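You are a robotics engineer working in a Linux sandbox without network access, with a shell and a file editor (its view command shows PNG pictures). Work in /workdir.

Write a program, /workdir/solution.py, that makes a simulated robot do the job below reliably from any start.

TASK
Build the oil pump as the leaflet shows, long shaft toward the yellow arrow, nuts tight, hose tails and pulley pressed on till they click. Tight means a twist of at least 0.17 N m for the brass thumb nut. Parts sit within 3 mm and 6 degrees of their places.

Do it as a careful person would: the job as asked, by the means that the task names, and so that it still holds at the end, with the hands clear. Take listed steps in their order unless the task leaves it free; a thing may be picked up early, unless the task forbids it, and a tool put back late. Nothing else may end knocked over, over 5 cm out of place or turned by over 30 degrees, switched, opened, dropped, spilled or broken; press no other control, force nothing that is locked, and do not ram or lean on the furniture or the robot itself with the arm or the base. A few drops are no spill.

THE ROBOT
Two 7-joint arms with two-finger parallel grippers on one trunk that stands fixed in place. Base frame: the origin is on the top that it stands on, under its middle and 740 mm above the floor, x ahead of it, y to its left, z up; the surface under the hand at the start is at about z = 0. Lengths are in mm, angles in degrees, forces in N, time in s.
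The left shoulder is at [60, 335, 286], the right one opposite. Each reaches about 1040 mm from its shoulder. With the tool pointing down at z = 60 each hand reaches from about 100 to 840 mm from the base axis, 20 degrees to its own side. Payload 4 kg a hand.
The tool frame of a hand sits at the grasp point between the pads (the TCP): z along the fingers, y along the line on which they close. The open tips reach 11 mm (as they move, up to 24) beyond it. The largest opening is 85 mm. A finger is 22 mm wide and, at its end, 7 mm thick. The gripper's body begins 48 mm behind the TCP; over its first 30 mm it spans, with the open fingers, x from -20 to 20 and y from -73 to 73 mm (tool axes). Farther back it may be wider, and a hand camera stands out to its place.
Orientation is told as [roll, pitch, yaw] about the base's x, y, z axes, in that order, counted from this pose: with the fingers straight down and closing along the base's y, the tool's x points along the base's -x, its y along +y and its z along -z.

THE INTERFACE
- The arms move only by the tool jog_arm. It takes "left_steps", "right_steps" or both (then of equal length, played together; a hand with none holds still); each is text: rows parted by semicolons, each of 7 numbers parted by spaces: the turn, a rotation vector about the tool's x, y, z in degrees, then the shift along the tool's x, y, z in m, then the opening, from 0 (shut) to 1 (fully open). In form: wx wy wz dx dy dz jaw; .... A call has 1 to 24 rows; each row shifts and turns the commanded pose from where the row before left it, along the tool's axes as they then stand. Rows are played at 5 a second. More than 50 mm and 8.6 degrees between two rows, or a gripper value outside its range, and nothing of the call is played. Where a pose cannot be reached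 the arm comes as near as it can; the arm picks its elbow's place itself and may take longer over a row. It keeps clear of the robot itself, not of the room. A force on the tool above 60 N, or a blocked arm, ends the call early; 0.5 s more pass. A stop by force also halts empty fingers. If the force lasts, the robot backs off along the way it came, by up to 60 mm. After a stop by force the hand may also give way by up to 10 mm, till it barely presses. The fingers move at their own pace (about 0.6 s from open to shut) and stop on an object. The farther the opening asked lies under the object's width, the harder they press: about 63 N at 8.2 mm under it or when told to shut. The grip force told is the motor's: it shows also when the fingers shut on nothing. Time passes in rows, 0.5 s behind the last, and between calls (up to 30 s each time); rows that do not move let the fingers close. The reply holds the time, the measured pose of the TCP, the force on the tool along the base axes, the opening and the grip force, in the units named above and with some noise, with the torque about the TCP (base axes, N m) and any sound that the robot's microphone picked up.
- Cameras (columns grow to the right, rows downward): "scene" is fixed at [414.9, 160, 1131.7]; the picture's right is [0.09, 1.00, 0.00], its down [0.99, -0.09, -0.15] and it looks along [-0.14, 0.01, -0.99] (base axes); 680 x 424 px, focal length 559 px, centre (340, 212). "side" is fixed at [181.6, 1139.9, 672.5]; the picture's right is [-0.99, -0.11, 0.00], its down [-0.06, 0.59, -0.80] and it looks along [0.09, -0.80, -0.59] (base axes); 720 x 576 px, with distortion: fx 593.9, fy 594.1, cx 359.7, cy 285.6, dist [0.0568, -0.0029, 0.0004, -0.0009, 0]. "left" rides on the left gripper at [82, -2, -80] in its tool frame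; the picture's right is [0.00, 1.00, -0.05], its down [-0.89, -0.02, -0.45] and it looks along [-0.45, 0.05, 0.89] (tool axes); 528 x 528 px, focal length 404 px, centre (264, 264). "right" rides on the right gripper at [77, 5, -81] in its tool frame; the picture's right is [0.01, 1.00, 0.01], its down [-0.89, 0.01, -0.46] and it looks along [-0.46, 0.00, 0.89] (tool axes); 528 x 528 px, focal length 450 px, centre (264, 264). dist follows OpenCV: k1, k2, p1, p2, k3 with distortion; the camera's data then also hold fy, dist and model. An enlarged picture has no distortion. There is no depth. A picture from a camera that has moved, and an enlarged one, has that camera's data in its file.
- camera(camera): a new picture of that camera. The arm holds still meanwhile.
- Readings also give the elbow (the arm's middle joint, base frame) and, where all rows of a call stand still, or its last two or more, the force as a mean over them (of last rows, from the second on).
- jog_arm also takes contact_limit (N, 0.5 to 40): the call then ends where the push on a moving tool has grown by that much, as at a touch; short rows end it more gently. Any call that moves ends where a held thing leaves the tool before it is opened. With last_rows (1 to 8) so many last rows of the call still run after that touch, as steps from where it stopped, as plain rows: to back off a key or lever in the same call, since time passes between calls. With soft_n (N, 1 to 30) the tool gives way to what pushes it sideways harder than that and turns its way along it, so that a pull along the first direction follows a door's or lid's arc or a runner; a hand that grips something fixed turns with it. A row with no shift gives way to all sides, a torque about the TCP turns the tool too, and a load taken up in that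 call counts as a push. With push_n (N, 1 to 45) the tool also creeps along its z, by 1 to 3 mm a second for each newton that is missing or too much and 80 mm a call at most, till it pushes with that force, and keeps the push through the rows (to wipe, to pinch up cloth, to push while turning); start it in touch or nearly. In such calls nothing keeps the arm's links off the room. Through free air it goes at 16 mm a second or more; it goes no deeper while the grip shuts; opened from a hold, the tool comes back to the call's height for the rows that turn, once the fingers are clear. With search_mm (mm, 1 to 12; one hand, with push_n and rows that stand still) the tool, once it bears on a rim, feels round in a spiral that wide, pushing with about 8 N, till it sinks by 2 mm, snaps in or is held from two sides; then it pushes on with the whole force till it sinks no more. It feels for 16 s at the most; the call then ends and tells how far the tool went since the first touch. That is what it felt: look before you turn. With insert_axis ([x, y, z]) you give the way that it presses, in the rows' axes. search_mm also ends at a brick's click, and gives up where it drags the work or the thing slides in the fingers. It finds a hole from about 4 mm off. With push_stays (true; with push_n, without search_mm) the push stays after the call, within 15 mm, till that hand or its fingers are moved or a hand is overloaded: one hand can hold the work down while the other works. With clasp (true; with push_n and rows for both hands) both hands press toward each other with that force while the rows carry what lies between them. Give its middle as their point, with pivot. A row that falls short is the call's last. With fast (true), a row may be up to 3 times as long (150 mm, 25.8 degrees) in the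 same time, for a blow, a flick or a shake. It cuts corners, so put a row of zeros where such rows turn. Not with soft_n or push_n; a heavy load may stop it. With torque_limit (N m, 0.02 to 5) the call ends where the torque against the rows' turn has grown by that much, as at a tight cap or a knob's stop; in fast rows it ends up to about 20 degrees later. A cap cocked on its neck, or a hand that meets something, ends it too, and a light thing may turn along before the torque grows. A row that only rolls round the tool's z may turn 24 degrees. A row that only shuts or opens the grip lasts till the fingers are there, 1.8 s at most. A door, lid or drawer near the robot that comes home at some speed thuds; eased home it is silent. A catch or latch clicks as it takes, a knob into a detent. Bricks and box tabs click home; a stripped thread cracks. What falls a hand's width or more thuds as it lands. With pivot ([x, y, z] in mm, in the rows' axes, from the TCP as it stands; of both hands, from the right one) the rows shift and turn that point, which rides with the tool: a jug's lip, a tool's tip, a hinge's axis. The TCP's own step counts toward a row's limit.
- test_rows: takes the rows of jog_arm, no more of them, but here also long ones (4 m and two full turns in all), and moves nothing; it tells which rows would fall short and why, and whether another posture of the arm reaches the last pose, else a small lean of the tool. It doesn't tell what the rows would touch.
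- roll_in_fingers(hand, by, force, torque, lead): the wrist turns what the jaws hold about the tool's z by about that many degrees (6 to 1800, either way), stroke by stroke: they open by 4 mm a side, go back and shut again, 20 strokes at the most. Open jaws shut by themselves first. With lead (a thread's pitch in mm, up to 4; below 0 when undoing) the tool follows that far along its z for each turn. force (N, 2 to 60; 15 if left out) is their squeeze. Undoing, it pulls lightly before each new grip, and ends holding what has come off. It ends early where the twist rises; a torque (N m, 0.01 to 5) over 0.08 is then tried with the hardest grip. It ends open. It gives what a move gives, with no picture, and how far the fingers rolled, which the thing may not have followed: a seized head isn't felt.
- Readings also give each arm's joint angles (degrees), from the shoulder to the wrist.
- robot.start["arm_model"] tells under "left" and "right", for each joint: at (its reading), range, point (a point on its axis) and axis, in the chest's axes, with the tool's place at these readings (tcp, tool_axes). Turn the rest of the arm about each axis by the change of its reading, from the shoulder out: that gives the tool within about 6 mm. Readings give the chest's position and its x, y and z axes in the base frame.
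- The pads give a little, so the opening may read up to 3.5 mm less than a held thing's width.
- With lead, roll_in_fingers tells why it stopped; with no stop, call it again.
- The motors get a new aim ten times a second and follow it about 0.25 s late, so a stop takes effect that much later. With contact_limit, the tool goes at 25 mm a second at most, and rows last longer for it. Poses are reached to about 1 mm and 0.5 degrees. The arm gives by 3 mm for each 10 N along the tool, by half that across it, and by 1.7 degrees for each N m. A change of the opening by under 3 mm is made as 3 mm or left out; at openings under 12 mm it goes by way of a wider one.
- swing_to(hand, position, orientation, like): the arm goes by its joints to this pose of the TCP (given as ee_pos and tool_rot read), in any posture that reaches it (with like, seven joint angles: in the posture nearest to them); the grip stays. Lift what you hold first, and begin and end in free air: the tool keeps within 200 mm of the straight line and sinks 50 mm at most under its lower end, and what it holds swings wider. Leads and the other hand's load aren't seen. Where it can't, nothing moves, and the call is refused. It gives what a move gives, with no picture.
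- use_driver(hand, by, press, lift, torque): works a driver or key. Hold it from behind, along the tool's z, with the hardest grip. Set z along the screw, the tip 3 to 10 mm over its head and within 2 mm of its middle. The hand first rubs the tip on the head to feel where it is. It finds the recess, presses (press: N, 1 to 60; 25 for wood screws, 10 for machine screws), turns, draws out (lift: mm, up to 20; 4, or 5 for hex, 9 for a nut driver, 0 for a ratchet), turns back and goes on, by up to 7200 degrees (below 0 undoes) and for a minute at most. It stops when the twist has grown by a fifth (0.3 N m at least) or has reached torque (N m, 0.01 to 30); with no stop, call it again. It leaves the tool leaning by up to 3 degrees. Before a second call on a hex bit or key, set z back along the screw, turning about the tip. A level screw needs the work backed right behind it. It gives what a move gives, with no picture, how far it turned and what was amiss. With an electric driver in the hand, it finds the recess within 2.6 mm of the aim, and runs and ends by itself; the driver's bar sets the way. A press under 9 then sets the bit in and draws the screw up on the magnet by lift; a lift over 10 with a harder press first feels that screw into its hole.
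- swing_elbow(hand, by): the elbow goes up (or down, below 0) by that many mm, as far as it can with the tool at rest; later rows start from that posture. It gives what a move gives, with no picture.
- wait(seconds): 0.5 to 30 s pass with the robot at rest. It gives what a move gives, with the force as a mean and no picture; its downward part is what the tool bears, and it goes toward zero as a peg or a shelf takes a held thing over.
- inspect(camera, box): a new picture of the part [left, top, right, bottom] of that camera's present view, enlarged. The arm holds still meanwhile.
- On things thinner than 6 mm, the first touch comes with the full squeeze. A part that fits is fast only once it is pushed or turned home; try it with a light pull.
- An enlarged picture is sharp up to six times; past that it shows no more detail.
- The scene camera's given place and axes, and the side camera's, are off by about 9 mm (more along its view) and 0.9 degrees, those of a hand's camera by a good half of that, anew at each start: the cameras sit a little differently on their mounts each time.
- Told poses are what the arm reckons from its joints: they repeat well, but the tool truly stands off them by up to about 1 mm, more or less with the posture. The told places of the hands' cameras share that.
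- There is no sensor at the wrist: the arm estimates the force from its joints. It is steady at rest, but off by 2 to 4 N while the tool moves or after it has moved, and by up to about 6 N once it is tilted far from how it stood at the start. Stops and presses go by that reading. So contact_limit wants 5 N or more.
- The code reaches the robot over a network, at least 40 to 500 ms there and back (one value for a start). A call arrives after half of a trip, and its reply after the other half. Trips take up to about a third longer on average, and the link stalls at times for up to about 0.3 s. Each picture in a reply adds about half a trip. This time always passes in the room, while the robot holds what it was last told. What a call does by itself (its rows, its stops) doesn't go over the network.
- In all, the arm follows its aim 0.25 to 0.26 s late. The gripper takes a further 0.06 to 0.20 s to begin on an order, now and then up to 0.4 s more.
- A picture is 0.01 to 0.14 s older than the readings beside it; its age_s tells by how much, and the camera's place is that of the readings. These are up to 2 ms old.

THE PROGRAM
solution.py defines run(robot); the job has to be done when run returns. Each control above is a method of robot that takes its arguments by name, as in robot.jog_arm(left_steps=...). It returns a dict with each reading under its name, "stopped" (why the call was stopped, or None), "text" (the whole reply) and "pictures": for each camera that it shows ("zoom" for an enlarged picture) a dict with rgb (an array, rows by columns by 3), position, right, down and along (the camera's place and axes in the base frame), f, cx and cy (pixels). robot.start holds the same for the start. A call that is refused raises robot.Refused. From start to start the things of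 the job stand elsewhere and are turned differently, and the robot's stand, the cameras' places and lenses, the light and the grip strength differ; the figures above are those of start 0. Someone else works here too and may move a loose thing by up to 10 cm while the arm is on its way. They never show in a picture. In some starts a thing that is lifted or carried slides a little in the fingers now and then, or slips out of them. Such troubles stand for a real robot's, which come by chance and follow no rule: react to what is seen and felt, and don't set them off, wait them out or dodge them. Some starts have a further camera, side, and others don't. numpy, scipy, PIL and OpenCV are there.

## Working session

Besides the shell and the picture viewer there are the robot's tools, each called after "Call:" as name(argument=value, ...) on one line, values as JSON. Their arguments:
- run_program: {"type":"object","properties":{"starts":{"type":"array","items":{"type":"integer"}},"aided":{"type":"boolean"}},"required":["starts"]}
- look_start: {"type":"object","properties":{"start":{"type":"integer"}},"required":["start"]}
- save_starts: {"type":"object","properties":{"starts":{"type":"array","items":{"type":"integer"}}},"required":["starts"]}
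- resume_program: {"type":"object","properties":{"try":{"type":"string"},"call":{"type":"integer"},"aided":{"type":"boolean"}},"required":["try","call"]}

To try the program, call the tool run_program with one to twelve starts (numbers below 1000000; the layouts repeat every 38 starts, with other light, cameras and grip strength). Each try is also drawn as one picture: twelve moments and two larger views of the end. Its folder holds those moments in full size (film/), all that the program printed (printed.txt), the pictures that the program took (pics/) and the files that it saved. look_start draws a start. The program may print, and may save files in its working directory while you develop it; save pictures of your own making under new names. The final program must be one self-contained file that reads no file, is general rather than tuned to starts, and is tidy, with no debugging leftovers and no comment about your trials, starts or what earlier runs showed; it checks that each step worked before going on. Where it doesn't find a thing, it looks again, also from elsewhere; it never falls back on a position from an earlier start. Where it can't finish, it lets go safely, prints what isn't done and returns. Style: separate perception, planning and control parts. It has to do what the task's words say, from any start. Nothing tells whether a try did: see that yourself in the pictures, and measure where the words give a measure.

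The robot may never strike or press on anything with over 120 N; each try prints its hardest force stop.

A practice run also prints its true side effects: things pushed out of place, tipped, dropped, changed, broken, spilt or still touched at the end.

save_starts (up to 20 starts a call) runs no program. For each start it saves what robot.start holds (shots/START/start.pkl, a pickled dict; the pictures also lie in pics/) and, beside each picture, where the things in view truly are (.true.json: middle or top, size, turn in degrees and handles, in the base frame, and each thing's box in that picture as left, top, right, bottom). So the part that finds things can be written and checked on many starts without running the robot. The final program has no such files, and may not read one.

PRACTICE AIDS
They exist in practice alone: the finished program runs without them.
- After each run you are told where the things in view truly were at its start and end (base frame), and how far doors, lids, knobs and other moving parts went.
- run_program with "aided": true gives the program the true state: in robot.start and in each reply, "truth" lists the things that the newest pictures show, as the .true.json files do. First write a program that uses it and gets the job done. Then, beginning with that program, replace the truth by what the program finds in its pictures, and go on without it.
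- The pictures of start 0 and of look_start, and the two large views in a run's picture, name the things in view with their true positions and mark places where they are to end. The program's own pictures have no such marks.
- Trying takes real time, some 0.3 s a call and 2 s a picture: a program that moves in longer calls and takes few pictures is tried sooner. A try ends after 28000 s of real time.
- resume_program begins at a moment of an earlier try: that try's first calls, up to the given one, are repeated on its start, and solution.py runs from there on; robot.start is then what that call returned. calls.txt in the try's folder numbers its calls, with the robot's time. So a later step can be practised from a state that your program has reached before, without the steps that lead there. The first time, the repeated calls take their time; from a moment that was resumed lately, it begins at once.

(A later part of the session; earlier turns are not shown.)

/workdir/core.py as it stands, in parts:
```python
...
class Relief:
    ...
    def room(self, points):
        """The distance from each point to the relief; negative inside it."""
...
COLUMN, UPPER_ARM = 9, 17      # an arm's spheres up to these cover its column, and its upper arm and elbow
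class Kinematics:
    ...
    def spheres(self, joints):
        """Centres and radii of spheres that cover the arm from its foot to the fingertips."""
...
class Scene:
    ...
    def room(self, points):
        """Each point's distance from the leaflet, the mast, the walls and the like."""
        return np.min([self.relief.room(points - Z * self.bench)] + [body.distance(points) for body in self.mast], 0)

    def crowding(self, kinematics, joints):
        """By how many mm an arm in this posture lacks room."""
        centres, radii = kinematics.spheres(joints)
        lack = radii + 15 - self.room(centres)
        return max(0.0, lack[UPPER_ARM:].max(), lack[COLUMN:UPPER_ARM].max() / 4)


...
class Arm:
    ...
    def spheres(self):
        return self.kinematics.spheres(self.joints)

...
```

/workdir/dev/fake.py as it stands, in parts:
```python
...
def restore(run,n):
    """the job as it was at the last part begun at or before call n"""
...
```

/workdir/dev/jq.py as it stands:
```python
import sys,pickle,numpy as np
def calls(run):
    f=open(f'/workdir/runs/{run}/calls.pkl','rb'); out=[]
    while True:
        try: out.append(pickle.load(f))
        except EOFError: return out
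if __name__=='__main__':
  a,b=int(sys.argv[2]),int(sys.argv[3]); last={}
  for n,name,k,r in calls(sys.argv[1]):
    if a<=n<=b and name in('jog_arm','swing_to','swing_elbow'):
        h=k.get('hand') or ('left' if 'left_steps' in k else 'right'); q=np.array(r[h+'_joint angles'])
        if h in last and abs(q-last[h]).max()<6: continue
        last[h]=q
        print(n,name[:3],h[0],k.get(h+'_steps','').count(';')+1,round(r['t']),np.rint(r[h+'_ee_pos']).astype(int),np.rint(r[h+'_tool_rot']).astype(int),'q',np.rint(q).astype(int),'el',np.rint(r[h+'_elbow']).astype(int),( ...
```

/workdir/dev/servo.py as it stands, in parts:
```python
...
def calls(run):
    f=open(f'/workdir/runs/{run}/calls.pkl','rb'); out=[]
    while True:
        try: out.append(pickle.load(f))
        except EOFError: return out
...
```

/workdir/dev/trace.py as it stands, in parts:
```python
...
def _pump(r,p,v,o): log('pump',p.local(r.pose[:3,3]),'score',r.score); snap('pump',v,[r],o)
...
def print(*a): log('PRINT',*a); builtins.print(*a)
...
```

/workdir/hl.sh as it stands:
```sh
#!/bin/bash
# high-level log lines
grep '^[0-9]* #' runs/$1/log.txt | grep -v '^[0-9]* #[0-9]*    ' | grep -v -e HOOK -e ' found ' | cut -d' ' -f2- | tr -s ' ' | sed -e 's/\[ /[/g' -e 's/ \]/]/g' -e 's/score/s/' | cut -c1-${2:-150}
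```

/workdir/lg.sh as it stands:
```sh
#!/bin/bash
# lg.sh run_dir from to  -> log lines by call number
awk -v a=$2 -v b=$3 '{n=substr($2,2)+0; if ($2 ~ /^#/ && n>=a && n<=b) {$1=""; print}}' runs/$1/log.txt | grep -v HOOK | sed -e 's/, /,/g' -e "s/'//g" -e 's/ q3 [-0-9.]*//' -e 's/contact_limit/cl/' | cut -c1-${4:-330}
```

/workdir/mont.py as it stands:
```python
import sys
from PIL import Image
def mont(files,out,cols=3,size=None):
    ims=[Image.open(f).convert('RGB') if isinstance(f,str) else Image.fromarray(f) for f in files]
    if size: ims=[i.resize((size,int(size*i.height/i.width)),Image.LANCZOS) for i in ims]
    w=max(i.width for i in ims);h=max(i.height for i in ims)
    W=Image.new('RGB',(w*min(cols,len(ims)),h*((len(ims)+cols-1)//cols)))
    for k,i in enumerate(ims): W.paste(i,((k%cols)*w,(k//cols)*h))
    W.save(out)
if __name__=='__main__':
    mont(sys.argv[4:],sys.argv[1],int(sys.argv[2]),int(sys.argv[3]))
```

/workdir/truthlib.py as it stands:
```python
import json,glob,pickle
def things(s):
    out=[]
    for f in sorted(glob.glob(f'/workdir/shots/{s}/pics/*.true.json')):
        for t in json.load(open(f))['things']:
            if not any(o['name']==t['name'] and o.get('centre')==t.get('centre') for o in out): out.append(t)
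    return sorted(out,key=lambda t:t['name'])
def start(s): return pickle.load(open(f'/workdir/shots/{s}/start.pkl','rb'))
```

```bash
cd /workdir && export OMP_NUM_THREADS=1 && cat > dev/q6.py <<'E'
from fake import *
from servo import calls,P
np.set_printoptions(precision=0,floatmode='maxprec')
# crowding actually met during a run
for run in sys.argv[1:]:
  c=restore(run,9999); out=[]
  for n,name,k,r in calls(run):
    if name in('jog_arm','swing_to'):
        h=k.get('hand') or ('left' if 'left_steps' in k else 'right'); a=c.arms[h]
        x=c.scene.crowding(a.kinematics,np.array(r[h+'_joint angles']))
        if x>8 and not(out and abs(out[-1][1]-x)<3 and n-out[-1][0]<6): out.append((n,round(x)))
  print(run,out)
E
cd dev && python3 q6.py 017_start1 017_start13 017_start24 017_start4 014_start0 014_start10; cd ..; ./lg.sh 017_start1 283 293 200; ./hl.sh 017_start13 125 | grep -e chosen -e PRINT -e ==== -e lowered -e 'felt' -e 'put down' | sed -e 's/ open [0-9.]* width [0-9.]*//'
```

```text
017_start1 [(284, 40), (285, 50), (287, 45), (658, 17), (665, 14), (688, 28), (694, 10), (695, 39), (699, 45), (701, 39), (707, 47), (719, 28), (722, 18), (732, 20), (735, 29), (738, 23)]
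017_start13 [(65, 42), (74, 9), (77, 24), (80, 15), (104, 12), (105, 42), (125, 41), (130, 35), (133, 12), (214, 23), (276, 14), (277, 17), (283, 17), (712, 10), (717, 17), (718, 10), (719, 17)]
017_start24 [(144, 20), (150, 23), (281, 59), (308, 26), (382, 36), (600, 24), (607, 37)]
017_start4 [(95, 17), (101, 16), (329, 32)]
 #283 found [(pu,151,-85),(co,188,490),(ho,461,-132),(ho,183,35),(nu,422,83),(nu,209,156),(nu,253,160),(nu,377,379),(bl,364,-128),(sh,324,-327)]
 #283 chosen right cost 121.377 direct True open 25.271 width 11.271 tilt 45.203 [ 324.39 -327.01 15.26]
 #284 jog_ r 16 t 584.1 [420.7,-355.9,91.3] [1.6,-43.1,162.1] F [-0.3,3.3,8.5] M [-0.9,-1.21,0.34] o 24.7 0.0
 #285 jog_ r 2 t 585.5 [416.5,-358.0,86.1] [-1.1,-46.7,162.2] F [0.8,0.9,0.8] M [-0.18,-0.27,0.09] o 24.7 0.0
 #286 recognise short gear -> short gear [-0.01 0.13 0. ] ang 0.546 tilt 89.925 score 0.714
 #287 jog_ r 2 {cl: 12} t 588.7 [394.0,-349.9,64.8] [-0.9,-45.6,162.5] F [-0.2,-1.7,0.2] M [0.04,-0.33,-0.31] o 24.7 0.0
 #288 jog_ r 11 {cl: 9} t 592.0 [356.6,-336.9,25.8] [-0.9,-45.6,162.5] F [-0.8,-1.3,-0.8] M [0.17,-0.12,-0.26] o 24.7 0.1
 #289 jog_ r 1 t 593.4 [357.0,-337.6,26.7] [-0.4,-45.5,162.1] F [-1.1,-1.0,2.0] M [0.08,-0.25,-0.32] o 11.2 41.2
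 #290 held False [-0.63 0.52 0.69] [ 0.22 -0.01 0.03] score 0.815
 #291 jog_ r 6 t 596.5 [356.9,-337.1,52.3] [-0.7,-45.9,162.3] F [-0.4,-1.2,-2.0] M [0.04,-0.21,-0.46] o 11.2 41.6
 #292 jog_ r 5 t 598.9 [357.6,-338.1,208.3] [-1.2,-46.1,162.6] F [-1.5,-1.4,-0.8] M [-0.03,-0.46,-0.34] o 11.2 42.2
 #293 swin r 1 {position: [324.94,73.16,207.38],orientation: [-0.18,44.44,-49.5],like: [30.3,33.9,0.0,97.3,-47.9,68.0,126.8]} t 607.9 [324.6,73.2,207.0] [-0.4,44.4,-49.9] F [-1.3,-1.7,-3.0] M [0.27,-0
#73 ===== bush (18, 0)
#73 chosen right cost 52.771 direct True tilt 15.0 [490.2 -383.55 6.26]
#94 lowered True [17.82 -0.26 -4.93]
#101 felt rise 0.003
#101 ===== bush (-18, 0)
#101 chosen right cost 86.702 direct True tilt 30.0 [88.91 47.59 6.26]
#108 PRINT Trying again: the bronze bush was not gripped.
#122 chosen left cost 57.125 direct True tilt 0.0 [157.5 31.89 6.27]
#139 lowered True [-18.29 0.21 -7.27]
#147 felt rise -0.607
#147 ===== dowel (52, 0)
#147 chosen right cost 29.003 direct True tilt 0.0 [369.23 -598.47 24.98]
#174 lowered True [52.37 -0.23 -14.03]
#181 felt rise -0.003
#181 ===== dowel (-52, 0)
#181 chosen right cost 36.585 direct True tilt 15.0 [382.62 -640.58 24.98]
#200 lowered True [-52.07 2.19 -16.29]
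#207 felt rise 0.099
#207 ===== case (0, 0)
#207 chosen left cost 34.839 direct True tilt 0.001 [150.72 -78.8 9.25]
#223 lowered True [0.1 -0.38 0.21]
#227 ===== long gear (18, 0)
#227 chosen right cost 25.951 direct True tilt 0.001 [528.65 -479.03 41.68]
#243 lowered True [18.03 -0.69 -12.18]
#247 ===== short gear (-18, 0)
#247 chosen right cost 28.81 direct True tilt 0.0 [164.04 -707.31 22.14]
#265 lowered True [-17.79 -0.45 -12.4]
#273 felt rise -0.017
#273 ===== cover (0, 0)
#273 chosen left cost 46.118 direct True tilt 0.001 [444.01 14.15 12.11]
#289 lowered True [-0.67 -0.72 20.97]
#293 ===== nut (50, 34)
#293 chosen left cost 20.555 direct True tilt 0.0 [421.64 -160.33 9.75]
#308 lowered True [49.06 33.78 36.81]
#371 ===== nut (-50, -34)
#371 chosen right cost 24.915 direct True tilt 0.0 [354.05 -23.27 9.72]
#391 lowered True [-49.6 -33.92 36.65]
#430 ===== nut (50, -34)
#430 chosen left cost 15.826 direct True tilt 0.0 [323.18 -76.91 9.65]
#435 PRINT Trying again: the left hand did not get where it was sent.
#435 chosen left cost 15.789 direct True tilt 0.0 [323.18 -76.91 9.71]
#449 lowered True [49.75 -34.1 36.64]
#525 ===== nut (-50, 34)
#525 chosen left cost 44.461 direct True tilt 0.0 [303.26 238.93 9.74]
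#540 lowered True [-50.32 34.01 36.93]
#611 felt rise 0.103
#611 ===== hose tail (0, 32)
#611 chosen right cost 115.283 direct False tilt 6.301 [254.75 -636.96 7.62]
#619 put down
#627 PRINT Trying again: the right hand did not get where it was sent.
#627 put down
#635 chosen right cost 93.163 direct True tilt 36.0 [500. 150. 7.63]
#654 lowered True [0.95 31.94 23.11]
#666 felt rise 1.06
#666 ===== hose tail (0, -32)
#666 chosen right cost 130.322 direct False tilt 6.437 [128.2 -579.26 7.62]
#676 put down
#680 PRINT Trying again: the right hand did not get where it was sent.
#680 put down
#687 chosen left cost 102.381 direct True tilt 36.0 [400. 40. 7.67]
#692 PRINT Trying again: the left hand did not get where it was sent.
#692 chosen left cost 104.281 direct True tilt 36.0 [400. 40. 7.67]
#718 lowered True [-0.31 -33.16 23.46]
#721 ===== pulley (18, 0)
#721 chosen right cost 60.899 direct True tilt 30.0 [153.54 -264.79 7.26]
#733 PRINT Trying again: the belt pulley slipped out of the fingers.
#740 chosen right cost 60.02 direct True tilt 30.0 [157.29 -270.16 7.3]
#756 lowered True [18.59 -0.26 62.6]
#759 PRINT The oil pump is built.Traceback (most recent call last):
  File "/workdir/dev/q6.py", line 7, in <module>
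    for n,name,k,r in calls(run):
                      ~~~~~^^^^^
  File "/workdir/dev/servo.py", line 5, in calls
    f=open(f'/workdir/runs/{run}/calls.pkl','rb'); out=[]
FileNotFoundError: [Errno 2] No such file or directory: '/workdir/runs/014_start0/calls.pkl'
```

```bash
cd /workdir && export OMP_NUM_THREADS=1 && for r in "429 436" "619 628" "676 681" "688 693"; do python3 dev/jq.py 017_start13 $r; ./lg.sh 017_start13 $r 900 | grep -o -e 'REFUSED.*' -e ' o [0-9.]* [0-9.]* [a-z].*' | cut -c1-330; echo; done
```

```text
429 jog r 4 981 [ 338 -318  142] [  0   0 143] q [ 31  12  34 131 -11  39 -27] el [ 142 -288  696] 
431 jog r 4 984 [ 338 -318  265] [  0   0 143] q [ 37  -2  33 117   2  65 -41] el [  52 -344  706] 
432 swi r 1 988 [ 363 -461  284] [  0   0 100] q [-16   5   8 106   0  69 -56] el [  92 -345  705] 
433 swi r 1 991 [ 250 -659  370] [ 0  0 40] q [-59   9   2  85   0  86 -80] el [  89 -389  702] 
435 jog l 18 994 [-201   52  367] [  0   0 127] q [129   9  -5  85   1  85 -80] el [ 22 274 701] 
436 swi l 1 1002 [324 -77 264] [   0    0 -120] q [  57   26    1   81    0   74 -116] el [165 178 664] 
 o 38.4 0.1 left hand out of reach,approached as far as the arm can: row 1 (row 1: the arm would meet the robots body; short by 32.0 mm and 4.0 degrees)

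619 jog r 6 1426 [ 267 -634   51] [ 0  6 19] q [ -48   33    4  119    7   30 -115] el [ 210 -507  637] 
620 jog l 4 1430 [426 232 490] [   0    0 -115] q [ 24  11  13  61  -3 109 -77] el [136 302 699] 
621 swi l 1 1433 [129  39 489] [  0   0 142] q [ 62   0 -14  73   0 107 -39] el [ 66 331 707] 
622 swi l 1 1439 [-209   62  489] [ 0  0 45] q [132  11  -4  60   1 108  -1] el [  9 265 698] 
623 jog l 5 1441 [-209   62  370] [ 0  0 45] q [129   9  -6  85   1  86  -1] el [ 22 275 701] 
624 jog r 9 1444 [ 267 -634  415] [ 0  6 19] q [ -48    9    3   78    5   96 -109] el [  98 -381  702] 
625 swi r 1 1447 [ 590 -336  414] [  0   4 119] q [  1  31   0  45   4 102 -62] el [ 276 -331  647] 
627 jog r 21 1451 [582 -16 422] [ -1   5 178] q [ 32  49   1   8   2 118 -32] el [ 333 -165  560] 
628 jog r 12 1456 [487 154  49] [  0   6 150] q [ 54  59   6  58   0  62 -80] el [279 -43 501] 
REFUSED swing_to it found no way there; nothing moved
 o 12.0 36.4 right hand out of reach,approached as far as the arm can: row 8 (row 8: joint 6 at its end (1 is at the shoulder); short by 35.0 mm and 6.0 degrees)

676 jog r 6 1551 [ 119 -589   51] [ 0 -7 47] q [-84  27   0 136 -14  22 -37] el [  76 -523  659] 
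677 jog r 9 1555 [ 117 -589  415] [ 0 -7 47] q [-75  -4   8  91  -5  97 -51] el [  47 -304  706] 
678 swi r 1 1561 [ 515 -468  416] [   0    0 -158] q [-18  23  -1  57   0 100  39] el [ 217 -385  672] 
680 jog r 24 1566 [591 -61 426] [  3  -4 -51] q [ 29  46   5  14   1 117 103] el [ 328 -185  576] 
681 jog r 13 1571 [406  51  52] [   0   -7 -119] q [ 55  48  12  84 -10  56  20] el [244 -74 565] 
REFUSED swing_to it found no way there; nothing moved
 o 12.0 36.8 right hand out of reach,approached as far as the arm can: row 14 (row 14: joint 6 at its end (1 is at the shoulder); short by 38.0 mm and 8.0 degrees)

688 jog r 6 1584 [406  53 266] [   0   -7 -120] q [57 36 16 65 -7 87 17] el [ 199 -127  627] 
689 swi r 1 1588 [ 370 -330  299] [  2  -3 152] q [  3   4   3 104   1  76 -29] el [  91 -334  705] 
690 swi r 1 1592 [ 250 -659  370] [ 0  0 40] q [-58   9   2  85   0  86 -80] el [  91 -389  701] 
692 jog l 20 1595 [-202   55  366] [ 1  0 45] q [128   9  -6  85   0  86   1] el [ 23 273 701] 
693 swi l 1 1604 [127 -79 251] [ 12 -18 142] q [ 65  23  -2  92 -19  75 -24] el [135 181 672] 
 o 26.9 0.1 left hand out of reach,approached as far as the arm can: row 1 (row 1: the arm would meet the robots body; short by 36.0 mm and 2.0 degrees)
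```

```bash
cd /workdir && for r in 017_start1 017_start13; do grep -o -e '^[0-9]* #[0-9]* .*heard.*' runs/$r/log.txt | sed -e 's/^[0-9]* \(#[0-9]*\).*heard/\1/' | tr '\n' ' '; echo; done; ./lg.sh 017_start13 642 667 150; ./lg.sh 017_start13 590 611 230 | tail -22
```

```text
#315: thud #419: thud, thud #676: snap #706: snap #748: snap 
#653: snap #717: snap #755: snap 
 #642 jog_ r 6 t 1482.0 [479.8,162.1,51.7] [0.1,36.5,149.7] F [-1.6,0.4,1.5] M [-0.14,0.09,-0.08] o 12.0 36.4
 #643 jog_ r 24 t 1487.9 [279.6,-286.3,141.6] [-0.6,-59.4,122.0] F [-2.8,4.1,0.7] M [-0.35,-0.18,0.19] o 12.0 36.5
 #644 jog_ r 2 t 1489.2 [280.4,-286.7,128.0] [-0.5,-59.3,121.9] F [-4.2,2.5,1.0] M [-0.25,-0.19,0.13] o 12.0 36.5
 #645 held True [-0.05 -0.25 -0.06] [ 0.08 0. -0.1 ] score 0.691
 #646 jog_ r 3 t 1492.8 [280.3,-286.6,114.0] [-0.5,-59.3,121.9] F [-1.7,3.2,1.4] M [-0.17,-0.2,0.34] o 12.0 36.8
 #647 pump [ 0.26 -1.33 0.09] score 0.303
 #648 jog_ r 2 {cl: 10} t 1495.2 [282.2,-286.5,109.0] [0.2,-59.6,121.4] F [-2.8,3.0,1.2] M [-0.21,-0.17,0.3] o 12.0 36.9
 #649 jog_ r 6 {cl: 8} t 1497.6 [282.7,-286.7,98.7] [-0.1,-59.9,121.6] F [-2.0,1.5,2.0] M [-0.14,-0.14,0.19] o 12.0 37.0 stopped in row 6 (right hand)
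 #650 jog_ r 2 t 1499.1 [282.7,-286.9,98.4] [-0.4,-60.3,121.8] F [0.2,0.2,12.5] M [-0.06,-0.09,0.1] o 12.0 36.9
 #651 jog_ r 2 t 1500.4 [282.3,-286.6,97.5] [-0.5,-60.9,121.9] F [0.5,-0.1,20.1] M [0.13,0.09,0.08] o 12.0 36.8
 #652 jog_ r 2 t 1501.8 [282.1,-286.8,97.1] [-0.9,-61.3,122.1] F [1.9,0.2,28.7] M [0.36,0.23,0.12] o 12.0 37.1
 #653 jog_ r 2 t 1503.3 [283.1,-287.0,95.7] [-0.6,-61.7,121.9] F [1.3,1.5,33.6] M [0.49,0.49,0.37] o 12.0 36.8 heard: snap
 #654 jog_ r 2 t 1504.7 [283.2,-287.0,95.7] [-0.4,-61.7,121.7] F [-2.9,2.7,-0.5] M [0.22,0.05,0.31] o 12.0 37.2
 #654 lowered True [ 0.95 31.94 23.11]
 #655 jog_ r 1 t 1506.1 [283.2,-287.0,95.6] [-0.3,-61.7,121.7] F [-2.7,2.5,-0.5] M [0.19,0.06,0.29] o 20.5 0.1
 #656 jog_ r 4 t 1507.9 [282.3,-286.6,140.1] [-0.3,-61.7,121.7] F [-3.7,3.5,-1.0] M [0.03,-0.14,-0.11] o 20.5 0.1
 #657 pump [-0.07 -0.13 -0.02] score 0.229
 #657 seated hose tail [-0.03 -0.18 2.29] [0.38 0.02 0.69] score 0.736
 #658 jog_ r 14 t 1513.1 [269.8,-270.1,152.3] [0.1,-10.2,-164.2] F [-3.8,-0.7,1.3] M [0.01,-0.53,0.11] o 0.0 29.6
 #659 jog_ r 1 t 1514.4 [269.7,-270.3,152.3] [0.1,-10.2,-164.3] F [-3.5,-0.7,1.2] M [0.02,-0.49,0.1] o 0.0 29.6
 #660 jog_ r 12 {cl: 8} t 1518.0 [269.2,-270.7,122.1] [0.0,-10.2,-164.3] F [-1.9,1.7,2.6] M [-0.17,-0.27,0.22] o 0.0 26.6 stopped in row 12 (right han
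 #661 jog_ r 2 t 1519.4 [269.2,-270.7,122.0] [0.0,-10.1,-164.2] F [-3.4,1.1,13.7] M [-0.17,-0.25,0.22] o 0.0 26.6
 #662 jog_ r 2 t 1520.8 [269.1,-270.8,121.9] [0.0,-9.7,-164.2] F [-4.2,2.2,25.3] M [-0.27,-0.41,0.22] o 0.0 27.1
 #663 jog_ r 2 t 1522.2 [269.0,-270.8,121.8] [0.1,-9.4,-164.2] F [-4.5,0.7,36.8] M [-0.25,-0.43,0.22] o 0.0 26.8
 #664 jog_ r 2 t 1523.6 [268.8,-270.8,121.7] [0.0,-9.0,-164.2] F [-4.2,1.0,48.1] M [-0.13,-0.43,0.18] o 0.0 27.1
 #665 jog_ r 3 t 1525.2 [269.7,-270.9,122.0] [0.2,-9.0,-164.3] F [-1.2,2.5,0.9] M [-0.54,-0.07,0.27] o 0.0 29.8
 #666 jog_ r 4 t 1527.0 [269.6,-270.4,171.8] [0.2,-9.0,-164.3] F [-2.5,-0.5,0.7] M [0.21,-0.32,0.04] o 0.0 29.7
 #666 felt rise 1.06
 #666 ===== hose tail (0,-32)
 #666 chosen right cost 130.322 direct False open 26.672 width 12.672 tilt 6.437 [ 128.2 -579.26 7.62]
 #667 jog_ r 2 t 1531.1 [270.5,-270.4,189.4] [0.2,-9.0,-164.3] F [-1.6,-0.2,0.9] M [-0.15,-0.12,-0.09] o 26.9 0.0
 #594 jog_ l 1 t 1372.7 [271.0,-318.3,98.1] [0.0,-0.1,-99.3] F [0.9,-0.2,1.2] M [-0.02,-0.03,-0.07] o 23.9 37.1
 #595 jog_ l 11 {torque_limit: 0.45} t 1374.1 [271.1,-318.1,97.8] [0.1,0.0,-114.9] F [0.8,0.1,0.3] M [0.17,0.09,0.14] o 23.7 37.2 stopped in row 2 (left hand): the torque grew by the amount asked =M
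 #596 jog_ l 10 {torque_limit: 0.45} t 1377.4 [270.9,-318.5,97.6] [0.0,0.1,-134.5] F [0.5,1.3,0.8] M [-0.01,0.14,0.28] o 24.4 36.8
 #597 jog_ l 1 t 1378.8 [270.8,-318.6,97.6] [-0.1,0.1,-135.1] F [0.6,1.0,0.3] M [-0.09,0.0,0.13] o 32.4 0.0
 #598 jog_ l 2 t 1380.5 [271.1,-318.6,97.7] [0.1,0.0,-99.2] F [-1.2,1.1,0.0] M [-0.07,-0.36,0.0] o 32.4 0.0
 #599 jog_ l 1 t 1381.8 [270.9,-318.5,97.6] [0.0,0.1,-99.4] F [-1.8,1.9,0.4] M [-0.09,-0.25,-0.03] o 23.9 37.0
 #600 jog_ l 11 {torque_limit: 0.3} t 1383.2 [271.3,-317.5,97.2] [0.0,0.2,-112.1] F [0.4,0.1,-0.1] M [0.13,-0.02,0.15] o 22.8 37.2 stopped in row 2 (left hand): the torque grew by the amount asked =M
 #601 jog_ l 10 {torque_limit: 0.3} t 1384.6 [271.1,-318.0,97.2] [0.0,0.3,-112.4] F [0.2,-0.8,0.0] M [0.01,-0.19,0.21] o 23.2 36.8 stopped in row 2 (left hand): the torque grew by the amount asked =M
 #602 jog_ l 1 t 1386.0 [271.1,-317.9,97.1] [0.0,0.3,-112.3] F [0.1,-0.6,-0.2] M [0.13,-0.11,0.06] o 33.1 0.1
 #603 jog_ l 4 t 1387.9 [271.4,-317.7,142.1] [0.0,0.3,-112.3] F [-0.4,0.1,-0.2] M [0.08,-0.08,0.12] o 33.1 0.0
 #604 pump [ 0.06 -0.54 0. ] score 0.512
 #604 seated nut [-0.06 -0.17 2. ] [ 0.48 -0.21 -0.02] score 0.783
 #605 jog_ l 2 t 1390.5 [271.5,-317.5,184.2] [0.1,0.3,-112.3] F [-0.6,0.0,-1.0] M [0.13,-0.14,0.14] o 0.0 28.3
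 #606 swin l 1 {position: [271.52,-318.1,183.56],orientation: [0.0,0.0,-161.91],like: [71.8,60.9,0.0,28.7,0.0,90.4,-89.9]} t 1393.8 [271.2,-318.1,183.9] [0.0,-0.1,-162.0] F [-0.1,-0.5,-0.7] M [0.15,-0.08,0.02] o 0.0 28.9
 #607 jog_ l 3 t 1395.3 [271.7,-318.0,137.9] [-0.2,-0.1,-162.0] F [-0.4,0.3,1.1] M [-0.01,-0.19,0.0] o 0.0 28.8
 #608 jog_ l 1 t 1396.5 [271.7,-318.0,137.9] [-0.2,-0.1,-162.0] F [-0.5,0.2,1.1] M [0.02,-0.2,0.0] o 0.0 28.4
 #609 jog_ l 12 {cl: 8} t 1399.9 [270.7,-318.4,106.9] [-0.1,-0.1,-162.0] F [-1.0,1.6,4.8] M [0.12,-0.11,0.1] o 0.0 26.8
 #610 jog_ l 1 t 1401.0 [270.7,-318.4,106.9] [-0.2,-0.1,-162.0] F [-0.5,0.0,1.2] M [0.07,-0.11,0.08] o 0.0 29.3
 #611 jog_ l 4 t 1402.7 [269.9,-319.0,157.2] [-0.2,-0.1,-162.0] F [0.4,1.3,-0.1] M [-0.03,-0.05,0.0] o 0.0 28.3
 #611 felt rise 0.103
 #611 ===== hose tail (0,32)
 #611 chosen right cost 115.283 direct False open 26.672 width 12.672 tilt 6.301 [ 254.75 -636.96 7.62]
```

```bash
cd /workdir && ./hl.sh 017_start1 | grep -A4 'hose tail' | grep pump; ./hl.sh 017_start13 | tail -32 | grep pump; python3 - <<'E'
from mont import mont
from PIL import Image
import numpy as np,glob
fs=['runs/017_start13/d647_pump.jpg']+sorted(glob.glob('runs/017_start13/d70?_pump.jpg')+glob.glob('runs/017_start13/d71?_pump.jpg'))[:1]+sorted(glob.glob('runs/017_start1/d669_pump.jpg')+glob.glob('runs/017_start1/d698_pump.jpg'))
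mont([np.array(Image.open(f)) for f in fs],'v/a.png',2,620)
E
```

```text
#669 pump [1.71 -1.92 0.12] s 0.509
#698 pump [0.61 0.55 0.07] s 0.554
#708 pump [-0.82 0.26 0.01] s 0.516
#721 pump [0.03 0.05 -0.04] s 0.536
#751 pump [-0.32 0.25 0.05] s 0.305
#759 pump [-0.05 0.23 -0.] s 0.343
#759 PRINT The oil pump is built.
```

View /workdir/v/a.png

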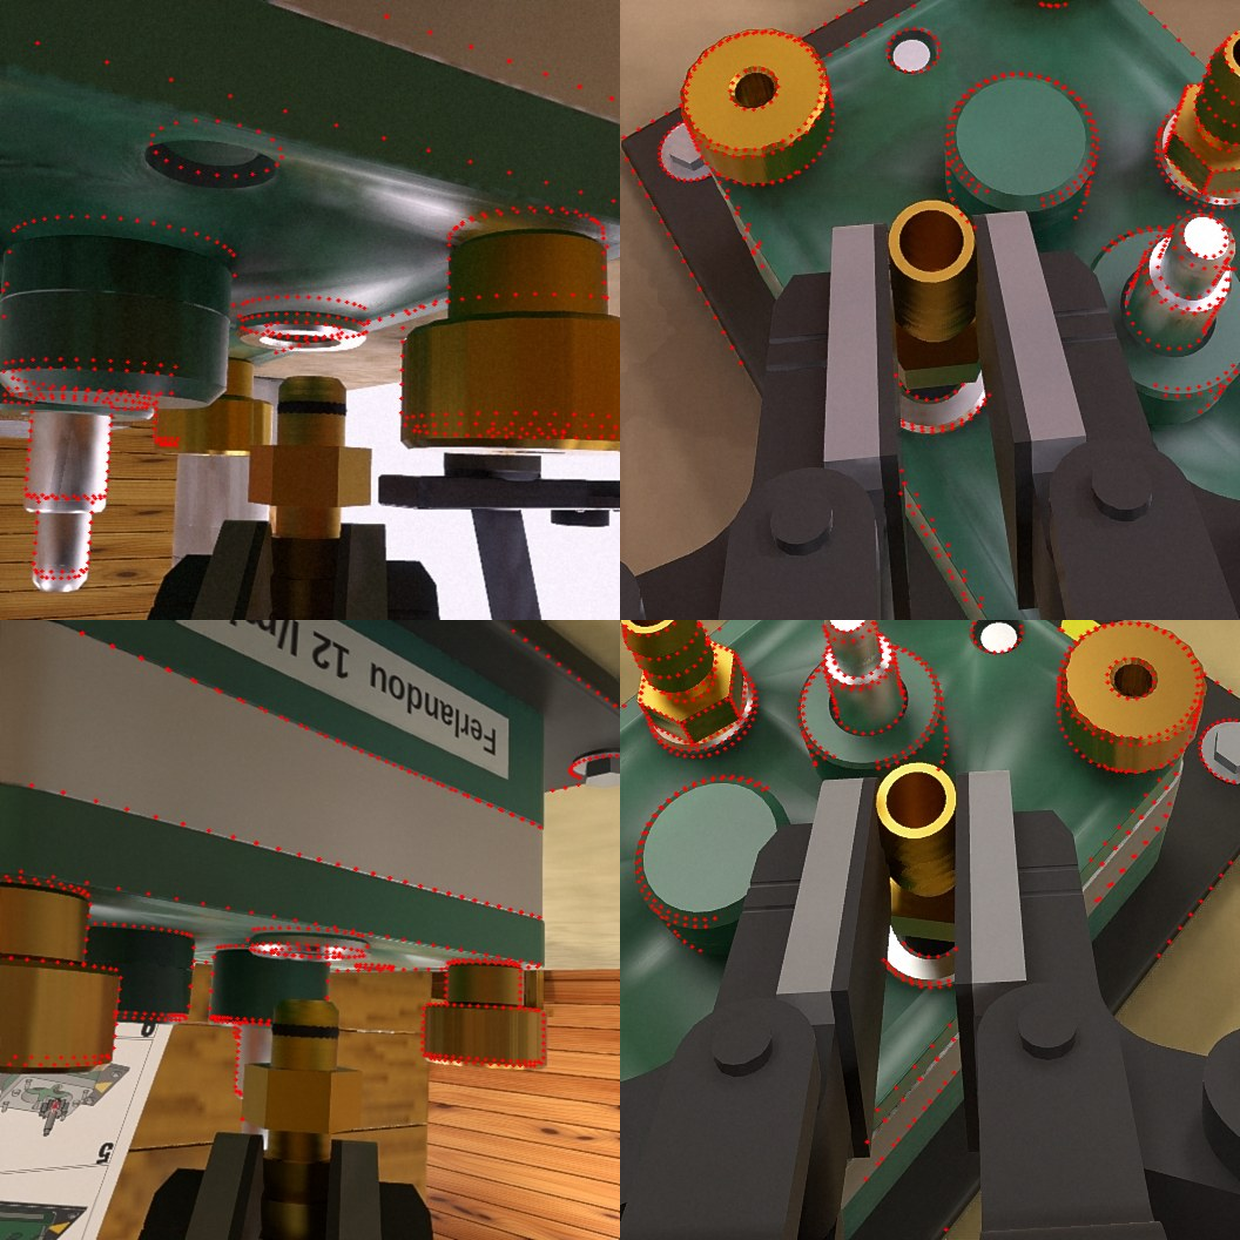

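```bash
cd /workdir && export OMP_NUM_THREADS=1 && cat > dev/q6.py <<'E'
from fake import *
from servo import calls,P
np.set_printoptions(precision=0,floatmode='maxprec')
# crowding actually met during a run
lim=float(sys.argv[1])
for run in sys.argv[2:]:
  c=restore(run,9999); out=[]; sc=c.scene
  for n,name,k,r in calls(run):
    if name in('jog_arm','swing_to'):
        h=k.get('hand') or ('left' if 'left_steps' in k else 'right'); a=c.arms[h]; q=np.array(r[h+'_joint angles'])
        x=sc.crowding(a.kinematics,q)
        if x>lim and not(out and abs(out[-1][1]-x)<8 and n-out[-1][0]<14):
            C,R=a.kinematics.spheres(q); lack=R+15-sc.room(C); lack[:COLUMN]=-99; lack[COLUMN:UPPER_ARM]/=4; i=lack.argmax()
            out.append((n,round(x))); print(run,n,name[:3],h[0],round(x),'sph',i,C[i],'relief' if sc.relief.room(C[i]-Z*sc.bench)<=sc.room(C[i][None])[0]+1e-6 else 'mast',np.array(r[h+'_ee_pos']),np.array(r[h+'_tool_rot']))
E
cd dev && python3 q6.py 25 017_start1 017_start13 017_start24 017_start4
```

```text
017_start1 284 jog r 40 sph 23 [ 533. -388.  187.] relief [ 421. -356.   91.] [  2. -43. 162.]
017_start1 285 jog r 50 sph 23 [ 532. -397.  175.] relief [ 416. -358.   86.] [ -1. -47. 162.]
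017_start1 688 jog r 28 sph 27 [193.  16.  22.] mast [193.  16.  22.] [ -0. -36. 121.]
017_start1 695 jog r 39 sph 20 [ 532. -127.  275.] relief [363.  80. 119.] [ -0.  60. -51.]
017_start1 707 jog r 47 sph 20 [ 536. -131.  235.] relief [363.  80.  88.] [  1.  62. -50.]
017_start1 719 jog l 28 sph 27 [151. -86.  18.] mast [151. -86.  18.] [  0.  -0. -15.]
017_start1 735 jog l 29 sph 27 [136. -92.  19.] mast [136. -91.  19.] [ -0.  -0. -15.]
017_start13 65 jog l 42 sph 26 [-23.  46. 417.] mast [-24.  46. 372.] [-0.  0. 73.]
017_start13 105 jog r 42 sph 27 [94. 47. 32.] mast [94. 47. 32.] [   0.  -30. -180.]
017_start13 125 jog r 41 sph 24 [-57.   1. 465.] mast [-35. -48. 356.] [  1.   9. -69.]
017_start24 281 swi l 59 sph 26 [661. 675. 426.] relief [675. 686. 384.] [  -0.   24. -144.]
017_start24 308 swi r 26 sph 26 [447. -79. 293.] relief [447. -80. 248.] [  0.   2. 127.]
017_start24 382 jog l 36 sph 26 [535. 685. 426.] relief [542. 702. 385.] [  -0.   24. -114.]
017_start24 607 jog l 37 sph 17 [-83. 262. 636.] relief [ 77. 217. 376.] [-2.  4. 96.]
017_start4 329 jog r 32 sph 13 [-167. -384.  571.] relief [ 209. -372.  386.] [  -1.   22. -153.]
```

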